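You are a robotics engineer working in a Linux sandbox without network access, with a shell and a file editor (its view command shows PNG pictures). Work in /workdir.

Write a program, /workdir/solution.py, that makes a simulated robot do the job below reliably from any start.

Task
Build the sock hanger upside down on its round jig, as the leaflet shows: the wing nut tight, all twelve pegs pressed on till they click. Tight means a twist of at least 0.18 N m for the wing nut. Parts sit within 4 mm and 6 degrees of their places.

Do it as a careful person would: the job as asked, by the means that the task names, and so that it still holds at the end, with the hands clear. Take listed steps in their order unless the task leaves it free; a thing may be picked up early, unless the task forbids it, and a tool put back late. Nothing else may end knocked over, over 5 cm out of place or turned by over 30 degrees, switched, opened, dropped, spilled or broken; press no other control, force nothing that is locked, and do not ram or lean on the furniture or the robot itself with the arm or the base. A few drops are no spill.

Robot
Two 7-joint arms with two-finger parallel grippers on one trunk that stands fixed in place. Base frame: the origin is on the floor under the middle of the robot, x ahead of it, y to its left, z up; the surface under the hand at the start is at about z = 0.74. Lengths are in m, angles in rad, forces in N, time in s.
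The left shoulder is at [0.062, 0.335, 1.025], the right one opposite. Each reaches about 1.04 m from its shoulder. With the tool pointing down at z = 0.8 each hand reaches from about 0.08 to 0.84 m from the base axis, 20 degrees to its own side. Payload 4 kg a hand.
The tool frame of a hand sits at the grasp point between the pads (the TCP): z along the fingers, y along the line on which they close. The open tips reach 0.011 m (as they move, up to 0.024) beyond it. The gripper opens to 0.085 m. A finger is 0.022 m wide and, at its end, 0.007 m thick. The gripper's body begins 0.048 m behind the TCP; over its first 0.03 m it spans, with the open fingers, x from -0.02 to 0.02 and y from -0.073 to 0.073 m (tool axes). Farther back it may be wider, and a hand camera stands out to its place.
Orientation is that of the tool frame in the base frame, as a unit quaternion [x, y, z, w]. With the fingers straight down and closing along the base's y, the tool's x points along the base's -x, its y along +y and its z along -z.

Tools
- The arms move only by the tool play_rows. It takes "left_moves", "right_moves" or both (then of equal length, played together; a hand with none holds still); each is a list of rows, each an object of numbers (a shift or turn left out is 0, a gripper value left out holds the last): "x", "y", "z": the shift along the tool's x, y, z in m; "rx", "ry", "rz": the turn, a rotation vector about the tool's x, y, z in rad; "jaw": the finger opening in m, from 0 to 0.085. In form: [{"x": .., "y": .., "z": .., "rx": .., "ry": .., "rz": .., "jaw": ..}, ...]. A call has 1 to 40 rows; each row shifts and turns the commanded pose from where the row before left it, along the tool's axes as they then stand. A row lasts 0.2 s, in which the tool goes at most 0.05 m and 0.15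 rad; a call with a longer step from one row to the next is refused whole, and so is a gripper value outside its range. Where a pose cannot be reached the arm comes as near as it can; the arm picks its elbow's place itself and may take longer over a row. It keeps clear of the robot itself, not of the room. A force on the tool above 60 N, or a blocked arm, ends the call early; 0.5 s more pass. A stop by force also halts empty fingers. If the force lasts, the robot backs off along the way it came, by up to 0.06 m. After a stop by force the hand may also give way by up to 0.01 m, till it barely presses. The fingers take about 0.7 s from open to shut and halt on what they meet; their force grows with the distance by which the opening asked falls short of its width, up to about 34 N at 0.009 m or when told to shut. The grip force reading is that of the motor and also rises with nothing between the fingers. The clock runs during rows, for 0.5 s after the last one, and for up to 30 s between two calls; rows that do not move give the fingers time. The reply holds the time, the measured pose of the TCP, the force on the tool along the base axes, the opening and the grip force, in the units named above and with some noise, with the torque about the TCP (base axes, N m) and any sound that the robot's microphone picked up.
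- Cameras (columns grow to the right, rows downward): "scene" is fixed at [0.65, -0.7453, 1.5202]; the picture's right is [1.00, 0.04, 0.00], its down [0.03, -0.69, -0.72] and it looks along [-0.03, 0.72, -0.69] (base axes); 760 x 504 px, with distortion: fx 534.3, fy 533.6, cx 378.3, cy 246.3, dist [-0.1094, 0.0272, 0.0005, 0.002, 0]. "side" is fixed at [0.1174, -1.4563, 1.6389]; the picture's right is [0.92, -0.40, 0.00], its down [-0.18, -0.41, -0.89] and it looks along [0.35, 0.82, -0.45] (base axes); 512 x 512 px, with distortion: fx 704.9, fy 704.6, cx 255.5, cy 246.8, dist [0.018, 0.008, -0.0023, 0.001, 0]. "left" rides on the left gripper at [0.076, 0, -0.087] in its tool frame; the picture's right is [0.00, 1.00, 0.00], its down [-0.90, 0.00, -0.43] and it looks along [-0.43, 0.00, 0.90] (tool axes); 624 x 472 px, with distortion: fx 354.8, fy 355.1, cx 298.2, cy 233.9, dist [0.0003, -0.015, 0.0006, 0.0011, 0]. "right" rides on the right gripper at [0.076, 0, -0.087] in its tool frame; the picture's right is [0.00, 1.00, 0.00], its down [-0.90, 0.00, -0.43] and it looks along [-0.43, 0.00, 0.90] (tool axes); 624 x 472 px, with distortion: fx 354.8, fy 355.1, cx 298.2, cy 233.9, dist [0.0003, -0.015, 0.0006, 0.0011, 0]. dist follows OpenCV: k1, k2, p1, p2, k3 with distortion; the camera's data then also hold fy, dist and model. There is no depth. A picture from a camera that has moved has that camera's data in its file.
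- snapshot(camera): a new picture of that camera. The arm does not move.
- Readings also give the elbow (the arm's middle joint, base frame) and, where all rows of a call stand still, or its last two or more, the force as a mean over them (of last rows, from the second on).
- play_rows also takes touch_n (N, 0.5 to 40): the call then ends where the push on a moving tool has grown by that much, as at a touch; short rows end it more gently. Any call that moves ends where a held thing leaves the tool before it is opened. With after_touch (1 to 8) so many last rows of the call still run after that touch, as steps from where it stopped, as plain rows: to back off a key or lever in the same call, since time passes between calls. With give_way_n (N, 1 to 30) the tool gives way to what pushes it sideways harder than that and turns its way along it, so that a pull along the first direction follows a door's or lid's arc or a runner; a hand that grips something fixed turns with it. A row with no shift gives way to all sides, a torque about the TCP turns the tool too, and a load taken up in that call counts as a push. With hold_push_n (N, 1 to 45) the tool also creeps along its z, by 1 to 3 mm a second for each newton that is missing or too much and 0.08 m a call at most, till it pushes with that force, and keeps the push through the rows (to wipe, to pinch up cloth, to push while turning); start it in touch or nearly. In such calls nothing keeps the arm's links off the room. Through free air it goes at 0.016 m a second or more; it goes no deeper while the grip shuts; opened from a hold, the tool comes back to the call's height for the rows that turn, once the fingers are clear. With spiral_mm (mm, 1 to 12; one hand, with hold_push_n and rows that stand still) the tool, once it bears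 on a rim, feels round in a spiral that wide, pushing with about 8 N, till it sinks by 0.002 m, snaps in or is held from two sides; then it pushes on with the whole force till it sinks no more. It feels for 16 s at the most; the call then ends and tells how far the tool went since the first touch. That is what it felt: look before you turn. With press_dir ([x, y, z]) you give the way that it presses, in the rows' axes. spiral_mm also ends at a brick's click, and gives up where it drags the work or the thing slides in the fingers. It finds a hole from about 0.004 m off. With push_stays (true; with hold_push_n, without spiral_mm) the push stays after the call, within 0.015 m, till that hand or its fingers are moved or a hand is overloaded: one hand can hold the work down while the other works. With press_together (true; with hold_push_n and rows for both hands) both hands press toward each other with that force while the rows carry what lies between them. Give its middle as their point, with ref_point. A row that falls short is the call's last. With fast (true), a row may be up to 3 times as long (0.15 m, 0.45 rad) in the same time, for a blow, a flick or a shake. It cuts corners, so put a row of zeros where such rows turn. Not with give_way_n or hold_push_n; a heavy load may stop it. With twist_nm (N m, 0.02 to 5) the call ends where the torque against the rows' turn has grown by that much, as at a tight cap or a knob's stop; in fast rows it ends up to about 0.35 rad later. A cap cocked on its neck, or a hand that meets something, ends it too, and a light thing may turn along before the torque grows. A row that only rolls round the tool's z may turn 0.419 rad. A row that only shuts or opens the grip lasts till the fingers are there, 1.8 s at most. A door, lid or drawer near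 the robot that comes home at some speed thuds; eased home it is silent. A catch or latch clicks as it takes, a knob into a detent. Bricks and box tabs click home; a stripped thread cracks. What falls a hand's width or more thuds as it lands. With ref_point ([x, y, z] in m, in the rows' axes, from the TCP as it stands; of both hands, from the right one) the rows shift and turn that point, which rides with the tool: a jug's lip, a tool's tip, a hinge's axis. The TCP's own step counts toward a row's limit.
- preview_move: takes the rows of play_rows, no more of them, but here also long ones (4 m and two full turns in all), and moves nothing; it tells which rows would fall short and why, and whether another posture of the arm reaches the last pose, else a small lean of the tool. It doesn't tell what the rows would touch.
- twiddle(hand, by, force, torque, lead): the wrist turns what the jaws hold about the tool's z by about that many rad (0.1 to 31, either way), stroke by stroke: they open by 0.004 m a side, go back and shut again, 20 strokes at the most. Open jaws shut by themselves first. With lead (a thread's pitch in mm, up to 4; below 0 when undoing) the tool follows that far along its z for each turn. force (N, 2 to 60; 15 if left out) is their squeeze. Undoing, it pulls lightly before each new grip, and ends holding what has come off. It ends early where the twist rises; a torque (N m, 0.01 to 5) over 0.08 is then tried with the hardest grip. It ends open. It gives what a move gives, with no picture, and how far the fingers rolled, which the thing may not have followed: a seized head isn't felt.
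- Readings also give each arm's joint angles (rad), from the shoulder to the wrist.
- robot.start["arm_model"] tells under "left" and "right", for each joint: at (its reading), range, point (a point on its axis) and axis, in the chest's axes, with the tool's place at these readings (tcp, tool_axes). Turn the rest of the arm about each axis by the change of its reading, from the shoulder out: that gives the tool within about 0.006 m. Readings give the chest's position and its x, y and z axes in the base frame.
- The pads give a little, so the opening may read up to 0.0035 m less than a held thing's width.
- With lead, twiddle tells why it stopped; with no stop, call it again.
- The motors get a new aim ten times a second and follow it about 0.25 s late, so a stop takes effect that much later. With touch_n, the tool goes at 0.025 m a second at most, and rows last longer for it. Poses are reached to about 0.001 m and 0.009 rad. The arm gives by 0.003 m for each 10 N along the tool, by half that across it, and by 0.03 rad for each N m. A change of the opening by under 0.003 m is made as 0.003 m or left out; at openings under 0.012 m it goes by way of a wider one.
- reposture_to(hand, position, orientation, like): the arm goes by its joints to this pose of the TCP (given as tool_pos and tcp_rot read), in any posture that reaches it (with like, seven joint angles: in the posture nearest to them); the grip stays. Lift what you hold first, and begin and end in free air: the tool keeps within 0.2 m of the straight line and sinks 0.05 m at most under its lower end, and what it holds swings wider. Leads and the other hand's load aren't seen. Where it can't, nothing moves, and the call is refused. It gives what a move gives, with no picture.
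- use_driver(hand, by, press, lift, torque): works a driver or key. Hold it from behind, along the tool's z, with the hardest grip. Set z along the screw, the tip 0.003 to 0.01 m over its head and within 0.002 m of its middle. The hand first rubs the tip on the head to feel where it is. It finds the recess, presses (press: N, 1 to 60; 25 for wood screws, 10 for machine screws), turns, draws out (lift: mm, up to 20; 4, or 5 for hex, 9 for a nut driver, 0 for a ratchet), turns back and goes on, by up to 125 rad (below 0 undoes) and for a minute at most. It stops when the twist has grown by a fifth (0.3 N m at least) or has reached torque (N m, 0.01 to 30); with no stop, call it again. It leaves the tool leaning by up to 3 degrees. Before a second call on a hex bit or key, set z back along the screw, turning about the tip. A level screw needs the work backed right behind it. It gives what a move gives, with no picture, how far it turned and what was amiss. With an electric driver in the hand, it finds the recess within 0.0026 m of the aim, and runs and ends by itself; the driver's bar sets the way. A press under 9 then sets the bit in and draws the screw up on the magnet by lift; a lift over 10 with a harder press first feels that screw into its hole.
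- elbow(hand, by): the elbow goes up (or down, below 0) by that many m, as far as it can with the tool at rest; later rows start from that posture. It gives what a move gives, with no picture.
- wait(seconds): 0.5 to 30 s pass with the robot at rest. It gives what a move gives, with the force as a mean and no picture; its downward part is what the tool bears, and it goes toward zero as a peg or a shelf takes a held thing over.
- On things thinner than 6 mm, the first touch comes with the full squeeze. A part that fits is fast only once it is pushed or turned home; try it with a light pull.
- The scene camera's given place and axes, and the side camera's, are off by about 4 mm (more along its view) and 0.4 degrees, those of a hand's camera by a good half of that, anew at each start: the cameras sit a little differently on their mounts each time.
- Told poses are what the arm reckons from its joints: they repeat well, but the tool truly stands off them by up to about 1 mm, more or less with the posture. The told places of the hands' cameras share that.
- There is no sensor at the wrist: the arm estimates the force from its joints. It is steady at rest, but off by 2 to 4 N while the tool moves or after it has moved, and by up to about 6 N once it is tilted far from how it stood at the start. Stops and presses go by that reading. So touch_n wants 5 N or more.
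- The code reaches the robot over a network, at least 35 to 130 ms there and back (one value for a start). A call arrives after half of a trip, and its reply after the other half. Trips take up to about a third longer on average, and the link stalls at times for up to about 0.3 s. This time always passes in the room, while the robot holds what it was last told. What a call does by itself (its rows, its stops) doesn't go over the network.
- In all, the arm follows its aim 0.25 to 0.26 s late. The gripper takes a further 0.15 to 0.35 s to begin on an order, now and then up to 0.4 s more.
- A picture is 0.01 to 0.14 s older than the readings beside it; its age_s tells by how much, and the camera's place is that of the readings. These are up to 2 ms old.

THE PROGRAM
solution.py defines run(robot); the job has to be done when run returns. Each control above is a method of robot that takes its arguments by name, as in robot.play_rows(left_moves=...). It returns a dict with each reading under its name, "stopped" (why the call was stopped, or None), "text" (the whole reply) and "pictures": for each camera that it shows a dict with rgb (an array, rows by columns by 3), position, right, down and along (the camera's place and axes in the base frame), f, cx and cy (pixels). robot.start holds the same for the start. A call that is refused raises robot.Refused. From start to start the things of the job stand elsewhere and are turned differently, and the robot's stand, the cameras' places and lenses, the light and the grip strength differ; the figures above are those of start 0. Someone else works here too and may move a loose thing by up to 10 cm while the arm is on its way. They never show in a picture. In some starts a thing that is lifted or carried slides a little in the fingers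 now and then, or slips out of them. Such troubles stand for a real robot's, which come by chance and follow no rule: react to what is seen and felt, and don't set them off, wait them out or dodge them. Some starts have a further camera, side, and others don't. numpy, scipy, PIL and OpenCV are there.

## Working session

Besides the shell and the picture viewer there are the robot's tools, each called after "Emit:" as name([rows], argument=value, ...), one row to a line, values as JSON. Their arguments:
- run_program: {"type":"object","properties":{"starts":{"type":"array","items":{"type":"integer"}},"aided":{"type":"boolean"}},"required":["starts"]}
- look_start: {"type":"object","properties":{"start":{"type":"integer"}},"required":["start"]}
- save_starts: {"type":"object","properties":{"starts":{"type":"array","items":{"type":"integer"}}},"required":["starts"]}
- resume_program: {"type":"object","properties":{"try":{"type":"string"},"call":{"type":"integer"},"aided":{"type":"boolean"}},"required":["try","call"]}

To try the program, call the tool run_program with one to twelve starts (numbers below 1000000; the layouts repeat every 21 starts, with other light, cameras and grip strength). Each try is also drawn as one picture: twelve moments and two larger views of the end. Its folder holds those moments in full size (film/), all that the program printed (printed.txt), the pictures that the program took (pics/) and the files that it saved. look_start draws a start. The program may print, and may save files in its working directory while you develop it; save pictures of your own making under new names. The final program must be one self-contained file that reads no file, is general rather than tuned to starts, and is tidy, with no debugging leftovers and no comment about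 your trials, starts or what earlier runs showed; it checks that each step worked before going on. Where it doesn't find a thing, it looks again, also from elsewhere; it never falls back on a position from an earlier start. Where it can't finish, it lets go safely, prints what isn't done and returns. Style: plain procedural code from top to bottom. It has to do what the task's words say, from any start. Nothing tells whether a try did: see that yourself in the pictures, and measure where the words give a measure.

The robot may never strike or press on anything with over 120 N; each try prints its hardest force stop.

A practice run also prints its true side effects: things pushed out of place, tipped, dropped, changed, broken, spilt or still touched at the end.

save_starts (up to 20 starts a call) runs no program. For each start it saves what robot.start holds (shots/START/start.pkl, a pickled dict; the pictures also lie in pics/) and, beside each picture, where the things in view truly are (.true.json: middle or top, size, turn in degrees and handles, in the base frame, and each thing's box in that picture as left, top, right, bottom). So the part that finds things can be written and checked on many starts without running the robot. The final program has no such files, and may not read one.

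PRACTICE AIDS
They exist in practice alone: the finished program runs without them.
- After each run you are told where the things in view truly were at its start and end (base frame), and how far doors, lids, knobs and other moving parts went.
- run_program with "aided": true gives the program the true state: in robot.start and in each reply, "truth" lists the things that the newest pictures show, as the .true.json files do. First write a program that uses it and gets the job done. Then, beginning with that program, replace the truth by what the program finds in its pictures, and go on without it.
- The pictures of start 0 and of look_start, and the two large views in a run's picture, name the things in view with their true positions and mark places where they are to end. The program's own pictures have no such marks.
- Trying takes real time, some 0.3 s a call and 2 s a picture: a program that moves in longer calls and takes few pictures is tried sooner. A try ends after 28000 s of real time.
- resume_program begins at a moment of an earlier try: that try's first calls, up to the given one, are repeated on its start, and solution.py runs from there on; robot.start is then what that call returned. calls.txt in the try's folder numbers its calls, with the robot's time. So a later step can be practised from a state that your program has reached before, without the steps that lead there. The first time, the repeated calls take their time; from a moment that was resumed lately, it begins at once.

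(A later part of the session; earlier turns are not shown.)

```bash
cd /workdir; ls; wc -l src/*; cat src/a_base.py src/b_models.py src/c_vision.py
```

```text
build.py
dev.py
eng.py
ev.py
fit_hub.py
fit_parts.py
fit_tip.py
hs.py
kin.py
lg.py
lib0.py
lib1.py
mv.py
off.py
ov.py
pics
ps.py
runs
shots
sm.py
solution.py
src
start0
tmp
tools_view.py
  162 src/a_base.py
  141 src/b_models.py
  229 src/c_vision.py
  143 src/d_motion.py
  235 src/e_find.py
  215 src/f_plan.py
  188 src/g_handle.py
  246 src/h_job.py
   87 src/z_debug.py
 1646 total
"""Builds the sock hanger on its jig: six arms, the cover, the wing nut, then the inner and the outer pegs.

Every part is found in the hand cameras' pictures by fitting its shape to the edges seen there.
Poses are 4 x 4 matrices in the base frame; lengths are in m, except that shapes are drawn in mm.
"""
import functools
import itertools

import cv2
import numpy as np
from scipy.ndimage import minimum_filter1d
from scipy.spatial.transform import Rotation

MM = 0.001
DEG = np.pi / 180
UP = np.array([0.0, 0.0, 1.0])


# ---------------------------------------------------------------- frames

def frame(position=(0, 0, 0), rotvec=(0, 0, 0)):
    pose = np.eye(4)
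    pose[:3, :3] = cv2.Rodrigues(np.array(rotvec, float))[0]
    pose[:3, 3] = position
    return pose


def spin(angle):
    return frame(rotvec=(0, 0, angle))


def raised(pose, height):
    return frame(height * UP) @ pose


def inv(pose):
    back = np.eye(4)
    back[:3, :3] = pose[:3, :3].T
    back[:3, 3] = -pose[:3, :3].T @ pose[:3, 3]
    return back


def apply(pose, points):
    return np.asarray(points, float) @ pose[:3, :3].T + pose[:3, 3]


def rotvec_of(pose):
    return Rotation.from_matrix(pose[:3, :3]).as_rotvec()


def length(vectors):
    return np.linalg.norm(vectors, axis=-1)


def unit(vectors):
    return vectors / np.maximum(length(vectors), 1e-12)[..., None]


def azimuth(vector):
    return np.arctan2(vector[1], vector[0])


def level_way(angle):
    return np.array([np.cos(angle), np.sin(angle), 0.0])


def yaw_of(pose):
    return azimuth(pose[:3, 0])


def is_upright(pose, within=18 * DEG):
    return pose[2, 2] > np.cos(within)


def without(items, item):
    return [other for other in items if other is not item]


def nearest_turn(angle, wanted, period=2 * np.pi):
    return angle + period * np.round((wanted - angle) / period)


# ---------------------------------------------------------------- shapes

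def circle(radius, x=0.0, y=0.0, corners=16):
    angles = 2 * np.pi * np.arange(corners) / corners
    return np.stack([x + radius * np.cos(angles), y + radius * np.sin(angles)], 1)


def turned(outline, angle):
    return np.array(outline, float) @ spin(angle)[:2, :2].T


def loop(outline, z):
    return [(x, y, z) for x, y in list(outline) + [outline[0]]]


def prism(outline, low, high, top=None):
    return np.array([loop(outline, low)[:-1], loop(outline if top is None else top, high)[:-1]], float)


def box(x0, x1, y0, y1, low, high):
    return prism([(x0, y0), (x1, y0), (x1, y1), (x0, y1)], low, high)


def plate(profile, half_thickness, side=1):
    """A flat solid drawn in the x-z plane, mirrored in x where side is -1."""
    return prism(profile, -half_thickness, half_thickness)[..., [0, 2, 1]] * (side, 1, 1)


def shape(solids=(), lines=()):
    """A body made of convex solids (two rings of corners each) and of lines that show on it."""
    corners, edges, sides, planes, starts, marks = [], [], [], [], [], []
    for solid in solids:
        count, first, face = solid.shape[1], len(corners), len(planes)
        low, high = solid * MM
        normals = np.r_[np.cross(np.roll(low, -1, 0) - high, np.roll(high, -1, 0) - low),
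                        [np.cross(ring, np.roll(ring, -1, 0)).sum(0) for ring in (low, high)]]
        anchors = np.r_[low, low[:1], high[:1]]
        normals = unit(normals * np.sign(((anchors - solid.mean((0, 1)) * MM) * normals).sum(1))[:, None])
        starts.append(face)
        planes += list(np.c_[normals, -(normals * anchors).sum(1)])
        corners += list(low) + list(high)
        for i in range(count):
            j = (i + 1) % count
            edges += [(first + i, first + j), (first + count + i, first + count + j), (first + j, first + count + j)]
            sides += [(face + i, face + count), (face + i, face + count + 1), (face + i, face + j)]
    dots = [np.linspace(corners[a], corners[b], int(length(corners[a] - corners[b]) / (6 * MM)) + 2) for a, b in edges]
    dots += [solid.mean((0, 1))[None] * MM for solid in solids]
    for line in lines:
        marks += [(len(corners) + i, len(corners) + i + 1) for i in range(len(line) - 1)]
        corners += list(np.array(line, float) * MM)
    return {"solids": [solid.reshape(-1, 3) * MM for solid in solids], "corners": np.array(corners),
            "edges": np.array(edges, int).reshape(-1, 2), "sides": np.array(sides, int).reshape(-1, 2),
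            "planes": np.array(planes).reshape(-1, 4), "starts": np.array(starts, int),
            "marks": np.array(marks, int).reshape(-1, 2),
            "dots": np.unique(np.concatenate(dots + [np.zeros((0, 3))]).round(5), axis=0)}


def first_hit(body, eye, points):
    """Where the rays from the eye to the points first meet the body, as a share of their length."""
    if not body["solids"] or not len(points):
        return np.full(len(points), np.inf)
    normals = body["planes"][:, :3]
    rate = (points - eye) @ normals.T
    share = -(normals @ eye + body["planes"][:, 3]) / np.where(np.abs(rate) < 1e-12, 1e-12, rate)
    enter = np.maximum.reduceat(np.where(rate <= -1e-12, share, 0), body["starts"], axis=1)
    leave = np.minimum.reduceat(np.where(rate > -1e-12, share, np.inf), body["starts"], axis=1)
    return np.where(enter < leave, enter, np.inf).min(1)


def gap_between(body, pose, other, other_pose, enough=0.02):
    """The free space between two bodies, counted up to enough; below zero where they overlap."""
    gap = enough
    for solid, dots, relative in ((body, other["dots"], inv(pose) @ other_pose),
                                  (other, body["dots"], inv(other_pose) @ pose)):
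        dots = apply(relative, dots)
        dots = dots[((dots > solid["corners"].min(0) - enough) & (dots < solid["corners"].max(0) + enough)).all(1)]
        if len(dots):
            heights = dots @ solid["planes"][:, :3].T + solid["planes"][:, 3]
            gap = min(gap, np.maximum.reduceat(heights, solid["starts"], axis=1).min())
    return gap


# ---------------------------------------------------------------- the hanger's parts and the jig

JIG_HEIGHT = 82.5 * MM
JIG_RADIUS = 154 * MM
PIN_RADIUS = 21 * MM
BOLT_TOP = 34.9 * MM
ARM_HEIGHT = 11 * MM
STUD_TOP = 20.2 * MM
STUDS = (63.5 * MM, 116 * MM)
COVER_HEIGHT = 9.2 * MM
PEG_HEIGHT = 68 * MM
BOARD_HEIGHT = 10.5 * MM


def hub_shape():
    block = [(28.35, -6.8), (37.3, -12.4), (39.4, 0), (37.3, 12.4), (28.35, 6.8)]
    blocks = [turned(block, (30 + 60 * k) * DEG) for k in range(6)]
    pins = circle(PIN_RADIUS / MM, corners=6)
    solids = [prism(outline, 0, 7.46) for outline in blocks]
    solids += [prism(circle(3, *pin, corners=8), 0, 9.9) for pin in pins] + [prism(circle(4), 0, 33.9)]
    lines = [loop(outline, 7.46) for outline in blocks] + [loop(circle(2.13, *pin, corners=12), 10.9) for pin in pins]
    return shape(solids, lines + [loop(circle(3.06, corners=12), 34.9)])


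def jig_shape():
    """The round top, with one of its three legs toward the robot."""
    legs = circle(-121, corners=3)
    return shape([prism(circle(JIG_RADIUS / MM, corners=48), -13, 0)]
                 + [prism(circle(14, *leg, corners=8), -79, -13) for leg in legs]
                 + [prism(circle(28, *leg, corners=12), -82.5, -79) for leg in legs])


def arm_shapes():
    """The whole arm; then its top and its two flanks alone, as only the face that is up stands out in a picture."""
    def studs(radius):
        return [prism(circle(radius, x / MM, corners=12), 10.7, 19.9) for x in STUDS]

    return ([shape([prism(circle(7.05), low, 10.7), box(5.5, 129.7, -6.27, 6.27, low, 10.7), *studs(2.8)], [loop(circle(3.6), 10.3)])
             for low in (0, 10)]
            + [shape([box(-4.5, 129.7, side * 5.5, side * 6.27, 0.2, 10.7), *studs(2.3)]) for side in (1, -1)])


def peg_shape():
    solids = [prism(circle(6.63), 0, 10.5), box(-2, 2, -4.7, 4.7, 10.5, 38)]
    lever = [[(8.6, 13.2), (11, 13.6), (7.4, 38.3), (2, 38.3)], [(0, 38.3), (7.4, 38.3), (7.2, 55.3), (0, 55.3)],
             [(0, 55.3), (7.2, 55.3), (3.7, 66.7), (2.9, 67.9), (0, 64.3)]]
    lips = [[(side * 3.1, -5.3, 67.9), (side * 3.1, 5.3, 67.9)] for side in (-1, 1)]
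    return shape(solids + [plate(profile, 5.8, side) for profile in lever for side in (-1, 1)], lips)


def nut_shape():
    wing = [(7, 2.4), (16.2, 5.6), (21.8, 14.1), (20.3, 21.8), (14.1, 21.8), (7, 12.8)]
    solids = [prism(circle(8.1, corners=24), 0, 12.4, circle(8.8, corners=24))]
    return shape(solids + [plate(wing, 2.24, side) for side in (-1, 1)], [loop(circle(4.3), 11.7)])


def cover_shape():
    return shape([prism(circle(26.5, corners=48), 0, 9.2)], [loop(circle(4.5), 8.5)])


def excess(more, less, low, high):
    return np.clip(((more - less) / (more + less + 20) - low) / (high - low), 0, 1)


def tints(rgb):
    """For each colour of part, a picture that is about 1 higher on such a part than beside it."""
    red, green, blue = np.moveaxis(rgb, 2, 0)
    return {"red": excess(red, green + np.maximum(green - blue, 0), 0.04, 0.28), "blue": excess(blue, red, 0.08, 0.35),
            "yellow": excess(green, blue, 0.15, 0.6), "white": np.log(rgb.min(2) + 10) / 0.4}


def lying(tip, roll):
    return frame(rotvec=(tip * DEG, 0, 0)) @ spin(roll * DEG)


# Of each kind of part: "period" is the turn after which it looks the same, "turns" are the ways in which it may sit
# in its place, and "rests" those in which it may lie about. "grips" are points (mm) to move it by. A fallen one is
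# stood up by its "pinch" (point, width) and rights itself from a tilt of "slack" degrees.
ARM_BODY, *ARM_FACES = arm_shapes()
HUB = {"name": "hub", "body": hub_shape(), "tint": None}
HUB_DISC = {"name": "hub", "body": shape([prism(circle(41, corners=48), 0, 6)]), "tint": "blue", "period": 6 * DEG,
            "middle": (0, 0, 3 * MM)}
ARM = {"name": "arm", "count": 6, "body": ARM_BODY, "tint": "white", "middle": (61 * MM, 0, 5.5 * MM),
       "period": 360 * DEG, "turns": [0], "rests": [np.eye(4), lying(90, 0), lying(-90, 0)],
       "grips": [(48, 0, 6), (84, 0, 6), (63.5, 0, 18)], "pinch": ((63.5, 0, 23), 0.0056), "slack": 35}
COVER = {"name": "cover", "count": 1, "body": cover_shape(), "tint": "blue", "middle": (0, 0, 4.6 * MM),
         "period": 6 * DEG, "turns": range(0, 360, 30), "rests": [np.eye(4)],
         "grips": [(0, 0, 4.6)], "pinch": ((0, 0, 4.6), 0.053), "slack": 40}
NUT = {"name": "wing nut", "count": 1, "body": nut_shape(), "tint": "yellow", "middle": (0, 0, 9 * MM),
       "period": 180 * DEG, "turns": range(0, 360, 15), "rests": [np.eye(4), lying(87, 17), lying(87, -17), lying(108, 0)],
       "grips": [(0, 0, 7), (20, 0, 18), (-20, 0, 18)], "pinch": ((0, 0, 16), 0.0425), "slack": 12}
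PEG = {"name": "peg", "count": 12, "body": peg_shape(), "tint": "red", "middle": (0, 0, 34 * MM),
       "period": 180 * DEG, "turns": [0, 180], "rests": [np.eye(4), lying(91, 0), lying(95, 90)],
       "grips": [(0, 0, 48), (0, 0, 30), (0, 0, 62), (0, 0, 5)], "pinch": ((0, 0, 48), 0.014), "slack": 0}
JIG = jig_shape()
BOARD_PATCH = shape([box(-30, 30, -30, 30, -10.5, -4), prism(circle(2.6, corners=8), -4, 9)])


# ---------------------------------------------------------------- the hands

OPEN = 0.085
MOUNT = frame((0.0755, 0, -0.0872), (0, -25.5 * DEG, 0)) @ spin(90 * DEG)


def tip_length(opening):
    """How far the finger tips reach beyond the TCP; they swing on links."""
    return np.sqrt(0.05715 ** 2 - (opening / 2 - 0.0055) ** 2) - 0.03275


def finger_solids(opening):
    inner, tip = opening / 2 / MM, tip_length(opening) / MM
    links = [(inner + 3, tip - 38), (inner + 14, tip - 37), (inner + 33, tip - 44), (68, -70), (7, -84)]
    links = np.array([[(side * (14.5 + 0.085 * (tip - 37 - z)), y, z) for y, z in links] for side in (-1, 1)])
    finger = [box(-11, 11, inner, inner + 7, tip - 38, tip), box(-9, 9, inner + 7, inner + 13.5, tip - 40, tip - 6), links]
    palm = plate([(-20, -48), (20, -48), (43, -85), (-43, -85)], 16)[..., [1, 0, 2]]
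    return [solid * (1, side, 1) for solid in finger for side in (-1, 1)] + [palm]


@functools.lru_cache(maxsize=None)
def hand_shape(opening):
    camera = plate([(35, -127), (77, -116), (99, -106), (89, -83), (64, -93), (35, -115)], 16)
    return shape(finger_solids(opening) + [camera, box(-20, 20, -68, 68, -100, -70), box(-57, -30, -20, 20, -122, -84),
                                           prism(circle(40, corners=12), -350, -100), box(30, 80, -48, 48, -172, -138)])


def pads_shape():
    """The edges of the two wide open pads, as the hand's own camera sees them."""
    lines, tip, root = [], 10.8, -26.6
    for side in (-1, 1):
        face, seam, back = side * 42.55, side * 44.05, side * 49.15
        lines += [[(11, back, tip - 3), (11, back, root + 1)], [(11, seam, tip - 3), (11, seam, root + 1)],
                  [(11, back - 0.7 * side, root), (11, seam + 0.7 * side, root)],
                  [(-11, face, tip - 4), (-11, face, root + 1)], [(8, face, tip), (-8, face, tip)],
                  [(-11, face + 0.4 * side, root), (-11, face + 2.5 * side, root)],
                  [(10.5, back - side, tip - 2.8), (10.5, face + side, tip - 2.8)]]
    return shape(lines=lines)


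PADS = {"name": "pads", "body": pads_shape(), "tint": None}


# ---------------------------------------------------------------- fitting shapes to pictures

OUTLINE_BIAS = 0.4  # pixels by which blur and glare may move a whole outline in or out
ALL_WAYS = circle(1, corners=24)[:12]


def make_view(picture, hand):
    told = np.eye(4)
    left, _, right = np.linalg.svd(np.array([picture["right"], picture["down"], picture["along"]]).T)
    told[:3, :3], told[:3, 3] = left @ right, picture["position"]
    tool = told @ inv(MOUNT)
    rgb = cv2.GaussianBlur(np.asarray(picture["rgb"], np.float32), (0, 0), 0.6)
    return {"rgb": rgb, "tints": tints(rgb), "tool": tool, "camera": tool @ hand["mount error"] @ MOUNT,
            "focal": np.array([picture["f"], picture.get("fy", picture["f"])]), "centre": (picture["cx"], picture["cy"]),
            "dist": picture.get("dist", np.zeros(5)), "fingers": shape(finger_solids(hand["opening"]))}


def project(view, points):
    seen = apply(inv(view["camera"]), points)
    flat = np.clip(seen[..., :2] / np.maximum(seen[..., 2:], 1e-3), -1.6, 1.6)
    x, y = flat[..., 0], flat[..., 1]
    k1, k2, p1, p2, k3 = view["dist"]
    r2 = x * x + y * y
    gain = 1 + r2 * (k1 + r2 * (k2 + r2 * k3))
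    return np.stack([x * gain + 2 * p1 * x * y + p2 * (r2 + 2 * x * x),
                     y * gain + p1 * (r2 + 2 * y * y) + 2 * p2 * x * y], -1) * view["focal"] + view["centre"]


def in_picture(view, pixels, border=0):
    return ((pixels > border) & (pixels < np.array(view["rgb"].shape[1::-1]) - 1 - border)).all(-1)


def sample(image, pixels, border=cv2.BORDER_REPLICATE):
    if not pixels.size:
        return np.zeros(pixels.shape[:-1] + image.shape[2:], np.float32)
    return cv2.remap(image, pixels.astype(np.float32), None, cv2.INTER_LINEAR, borderMode=border)


def visible_edges(view, part, pose, others):
    """Points, 3 pixels apart, on the lines and the outline of a part, with the way across the edge at each."""
    body = ARM_FACES[np.argmax([pose[2, 2], pose[2, 1], -pose[2, 1]])] if part is ARM else part["body"]
    eye = apply(inv(pose), view["camera"][:3, 3])
    facing = body["planes"][:, :3] @ eye + body["planes"][:, 3] > 0
    outline = (facing[body["sides"][:, 0]] != facing[body["sides"][:, 1]]) & (part["tint"] is not None)
    pairs = np.r_[body["edges"][outline], body["marks"]]
    outward = np.r_[body["planes"][body["sides"][outline], :3].sum(1), np.zeros((len(body["marks"]), 3))]
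    pixels = project(view, apply(pose, body["corners"]))
    spans = np.minimum(length(pixels[pairs[:, 0]] - pixels[pairs[:, 1]]), 600)
    ends = np.cumsum(spans)
    at = np.arange(1.5, ends[-1], 3.0)
    which = np.searchsorted(ends, at)
    first, last = body["corners"][pairs[which, 0]], body["corners"][pairs[which, 1]]
    points = last + (first - last) * ((ends[which] - at) / spans[which])[:, None]
    distance = length(points - eye)
    across = unit(np.cross(last - first, points - eye)) * (distance / view["focal"][0])[:, None]
    across *= np.where((across * outward[which]).sum(1) < 0, -1, 1)[:, None]
    on_outline = which < outline.sum()
    free = np.isinf(np.minimum(first_hit(body, eye, points + 0.7 * across), first_hit(body, eye, points + 2.5 * across)))
    keep = np.where(on_outline, free, first_hit(body, eye, points) > 1 - MM / distance)
    for other, other_pose, same_colour in others:
        relative = inv(other_pose) @ pose
        for side in (-3, 3):
            hit = first_hit(other, apply(relative, eye), apply(relative, points[keep] + side * across[keep]))
            keep[keep] = np.isinf(hit) if same_colour else hit > 1 - MM / distance[keep]
    where = project(view, apply(pose, points))
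    normal = project(view, apply(pose, points + across)) - where
    along = unit(project(view, apply(pose, points + 1e-4 * unit(last - first))) - where)
    normal = unit(normal - along * (normal * along).sum(1, keepdims=True))
    keep &= in_picture(view, where, 4)
    return {"points": points[keep], "where": where[keep], "normal": normal[keep], "outline": on_outline[keep],
            "leeway": np.maximum(1, 0.55 * MM * view["focal"][0] / distance[keep])}


def match_edges(view, part, edges, width):
    """For each edge point, the pixel on the picture's edge that goes with it, and how much that counts."""
    steps = np.arange(-width - 2, width + 2.01, 0.5)
    normal = edges["normal"]
    line = edges["where"][:, None] + steps[None, :, None] * normal[:, None]
    profile = sum(sample(view["rgb"], line + k * normal[:, None, ::-1] * (-1, 1)) for k in (-1, 0, 1)) / 3
    slope = length(profile[:, 2:] - profile[:, :-2]) / np.sqrt(profile.mean((1, 2)) / 120 + 0.05)[:, None]
    if part["tint"]:
        tint = np.pad(sample(view["tints"][part["tint"]], line), ((0, 0), (3, 3)), "edge")
        slope *= np.where(edges["outline"][:, None], np.clip((tint[:, :-8] - tint[:, 8:]) / 0.25, 0, 1), 1)
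    middle, steps = slope[:, 1:-1], steps[2:-2]
    merit = middle / (middle + 25)
    rows = np.arange(len(normal))
    shifts = np.mgrid[-width:width + 1, -width:width + 1].reshape(2, -1).T
    shifts = shifts[length(shifts) <= width]
    votes = merit[rows, np.round((shifts @ normal.T - steps[0]) * 2).astype(int)].sum(1)
    expected = normal @ shifts[np.argmax(votes * (1 - 0.2 * (length(shifts) / width) ** 2))]
    merit *= (middle >= slope[:, :-2]) & (middle >= slope[:, 2:])
    merit *= np.exp(-0.5 * ((steps - expected[:, None]) / (1 + width / 3)) ** 2)
    best = merit.argmax(1)
    before, peak, after = (slope[rows, best + k] for k in range(3))
    offset = steps[best] + 0.25 * np.clip((before - after) / np.minimum(before - 2 * peak + after, -1e-6), -1, 1)
    weight = np.where(merit[rows, best] > 0, np.clip((peak - 4) / 12, 0, 1), 0)
    return edges["where"] + offset[:, None] * normal, weight


def fit(sights, poses_for, spread, widths, ways=ALL_WAYS):
    """Sets unknowns, expected within their spread of zero, so that modelled edges meet those in the pictures.

    Each sight is (view, part, bodies that may hide it); poses_for gives each sight's pose for the unknowns.
    Gives the unknowns and, for each sight, the share of its edges that fit (in the worst of the ways) and their number.
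    """
    x = np.zeros(len(spread))
    for width in widths:
        found = []
        for (view, part, others), pose in zip(sights, poses_for(x * spread)):
            edges = visible_edges(view, part, pose, others)
            found.append((view, edges, *match_edges(view, part, edges, width)))
        if not any(len(weight) for *_, weight in found):
            return x * spread, np.zeros(len(sights)), np.zeros(len(sights))

        def misses(unknowns):
            return np.concatenate([((project(view, apply(pose, edges["points"])) - target) * edges["normal"]).sum(1)
                                   for (view, edges, target, _), pose in zip(found, poses_for(unknowns * spread))])

        weight = np.concatenate([weight for *_, weight in found])
        miss = misses(x)
        slopes = np.stack([(misses(x + 0.01 * step) - miss) / 0.01 for step in np.eye(len(x))], 1)
        outlines = np.concatenate([edges["outline"] for _, edges, _, _ in found])
        slopes = np.c_[slopes, OUTLINE_BIAS * outlines]
        trust = weight
        for scale in np.geomspace(width, max(0.35, width / 8), 8):
            change = -np.linalg.solve(slopes.T @ (slopes * trust[:, None]) + np.eye(len(x) + 1),
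                                      slopes.T @ (trust * miss) + np.r_[x, 0])
            trust = weight / (1 + ((miss + slopes @ change) / scale) ** 2)
        x = x + change[:-1]
    leeway = np.concatenate([edges["leeway"] for _, edges, _, _ in found])
    counts = np.array([len(weight) for *_, weight in found])
    good = np.split(weight * (np.abs(miss + slopes @ change) < leeway), np.cumsum(counts)[:-1])
    facing = [(edges["normal"] @ ways.T) ** 2 for _, edges, _, _ in found]
    shares = [((fits @ faces + 1.5 * fits.sum() / (len(fits) + 6)) / (faces.sum(0) + 1.5)).min() for fits, faces in zip(good, facing)]
    return x * spread, np.array(shares), counts


def best_fit(result):
    return result[1]


def locate(views, part, pose, spread, others=(), pivot=None, widths=(10, 6, 3, 2, 2), ways=ALL_WAYS):
    """Refines a part's pose; spread is in mm and degrees about the pivot. Also gives the share of edges that fit."""
    pivot = frame(apply(pose, part.get("middle", (0, 0, 0)))) if pivot is None else pivot

    def poses_for(x):
        return [pivot @ frame(x[:3] * MM, x[3:] * DEG) @ inv(pivot) @ pose] * len(views)

    sights = [(view, part, [(view["fingers"], view["tool"], False), *others]) for view in views]
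    x, shares, counts = fit(sights, poses_for, np.array(spread, float), widths, ways)
    return poses_for(x)[0], np.average(shares, weights=counts + 1)


# ---------------------------------------------------------------- searching pictures for parts

CELL = 2 * MM


def paint(image, outlines, value):
    for corners in outlines:
        cv2.fillConvexPoly(image, cv2.convexHull(np.round(corners * 16).astype(np.int32)), value, cv2.LINE_8, 4)
    return image


def footprint(body, pose, size):
    """The body seen from straight above, less its hole, on a grid of 2 * size + 1 cells a side."""
    def cells(points):
        return (apply(pose, points)[:, :2] / CELL + size) * 4 + 1.5

    image = paint(np.zeros((8 * size + 4,) * 2, np.float32), [cells(solid) for solid in body["solids"]], 1)
    if len(body["marks"]) > 2 and is_upright(pose):
        paint(image, [cells(body["corners"][body["marks"][:, 0]])], 0)
    return cv2.resize(image, None, fx=0.25, fy=0.25, interpolation=cv2.INTER_AREA)


def likely_places(view, part, rest, floor, screens):
    """Poses, best first, in which the part's footprint matches its colour; it lies as rest says, on this floor."""
    free = np.ones(view["rgb"].shape[:2], np.float32)
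    for body, pose in [(view["fingers"], view["tool"]), *screens]:
        paint(free, [project(view, apply(pose, solid)) for solid in body["solids"]], 0)
    free = cv2.erode(free, np.ones((5, 5), np.uint8))
    eye, axis = view["camera"][:3, 3], view["camera"][:3, 2]
    half = min(0.36, 1.1 * (eye[2] - floor) + 0.04)
    steps = np.arange(-half, half, CELL)
    grid = np.stack([*np.meshgrid(steps, steps), 0 * np.outer(steps, steps)], -1)
    grid += eye + axis * (floor - eye[2]) / min(axis[2], -0.7) * (1, 1, 0) + UP * (floor - eye[2])
    corners = apply(rest, part["body"]["corners"])
    height = np.ptp(corners[:, 2])
    layers = [project(view, grid + UP * z) for z in np.arange(7 * MM, max(height - 0.015, 8 * MM), 0.02)]
    known = np.min([sample(free, layer, cv2.BORDER_CONSTANT) for layer in layers], 0)
    tint = np.min([sample(view["tints"][part["tint"]], layer) for layer in layers], 0)
    tint -= tint.mean()
    centred = frame(-np.r_[apply(rest, part["middle"])[:2], corners[:, 2].min()]) @ rest
    size = int(length(apply(centred, part["body"]["corners"])[:, :2]).max() / CELL) + 5
    best, best_turn = np.zeros_like(tint), np.zeros_like(tint)
    period = part["period"] if is_upright(rest) else 2 * np.pi
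    for turn in np.arange(0, period - 1e-6, 5 * DEG if size > 25 else 15 * DEG):
        inside = footprint(part["body"], spin(turn) @ centred, size)
        window = cv2.dilate(inside, cv2.getStructuringElement(cv2.MORPH_ELLIPSE, (9, 9)))
        count, total, squares, covered, on_part = (
            cv2.filter2D(image, -1, kernel, borderType=cv2.BORDER_CONSTANT)
            for image, kernel in ((known, window), (known * tint, window), (known * tint * tint, window),
                                  (known, inside), (known * tint, inside)))
        count = np.maximum(count, 1)
        variance = np.maximum(covered - covered ** 2 / count, 1) * (np.abs(squares - total ** 2 / count) + 0.03 * count)
        match = (on_part - covered * total / count) / np.sqrt(variance) * np.clip(covered / inside.sum() / 0.7, 0, 1)
        best_turn = np.where(match > best, turn, best_turn)
        best = np.maximum(best, match)
    peaks = np.argwhere((best == cv2.dilate(best, np.ones((11, 11), np.uint8))) & (best > 0.45))
    return [frame(grid[i, j]) @ spin(best_turn[i, j]) @ centred for i, j in sorted(peaks, key=lambda p: -best[tuple(p)])]


def search(view, part, rest, floor, screens):
    """Poses in which the view may show a whole part of this kind, lying as rest says on this floor."""
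    middle, others = frame(part["middle"]), [(body, pose, False) for body, pose in screens]
    if part is ARM:
        tries = [frame((slide, 0, 0)) for slide in (-7 * MM, 0, 7 * MM)]
    elif part is PEG and is_upright(rest):
        tries = [spin(turn * DEG) for turn in range(0, 180, 30)]
    else:
        tries = [np.eye(4)]
    found = []
    for place in likely_places(view, part, rest, floor, screens)[:20]:
        fits = [locate([view], part, place @ middle @ change @ inv(middle), (3, 3, 0.3, 0.2, 0.2, 10), others,
                       widths=(5, 3, 2, 2)) for change in tries]
        found.append(max(fits, key=best_fit)[0])
    return [pose for pose in found if in_picture(view, project(view, apply(pose, part["body"]["corners"]))).all()]
```

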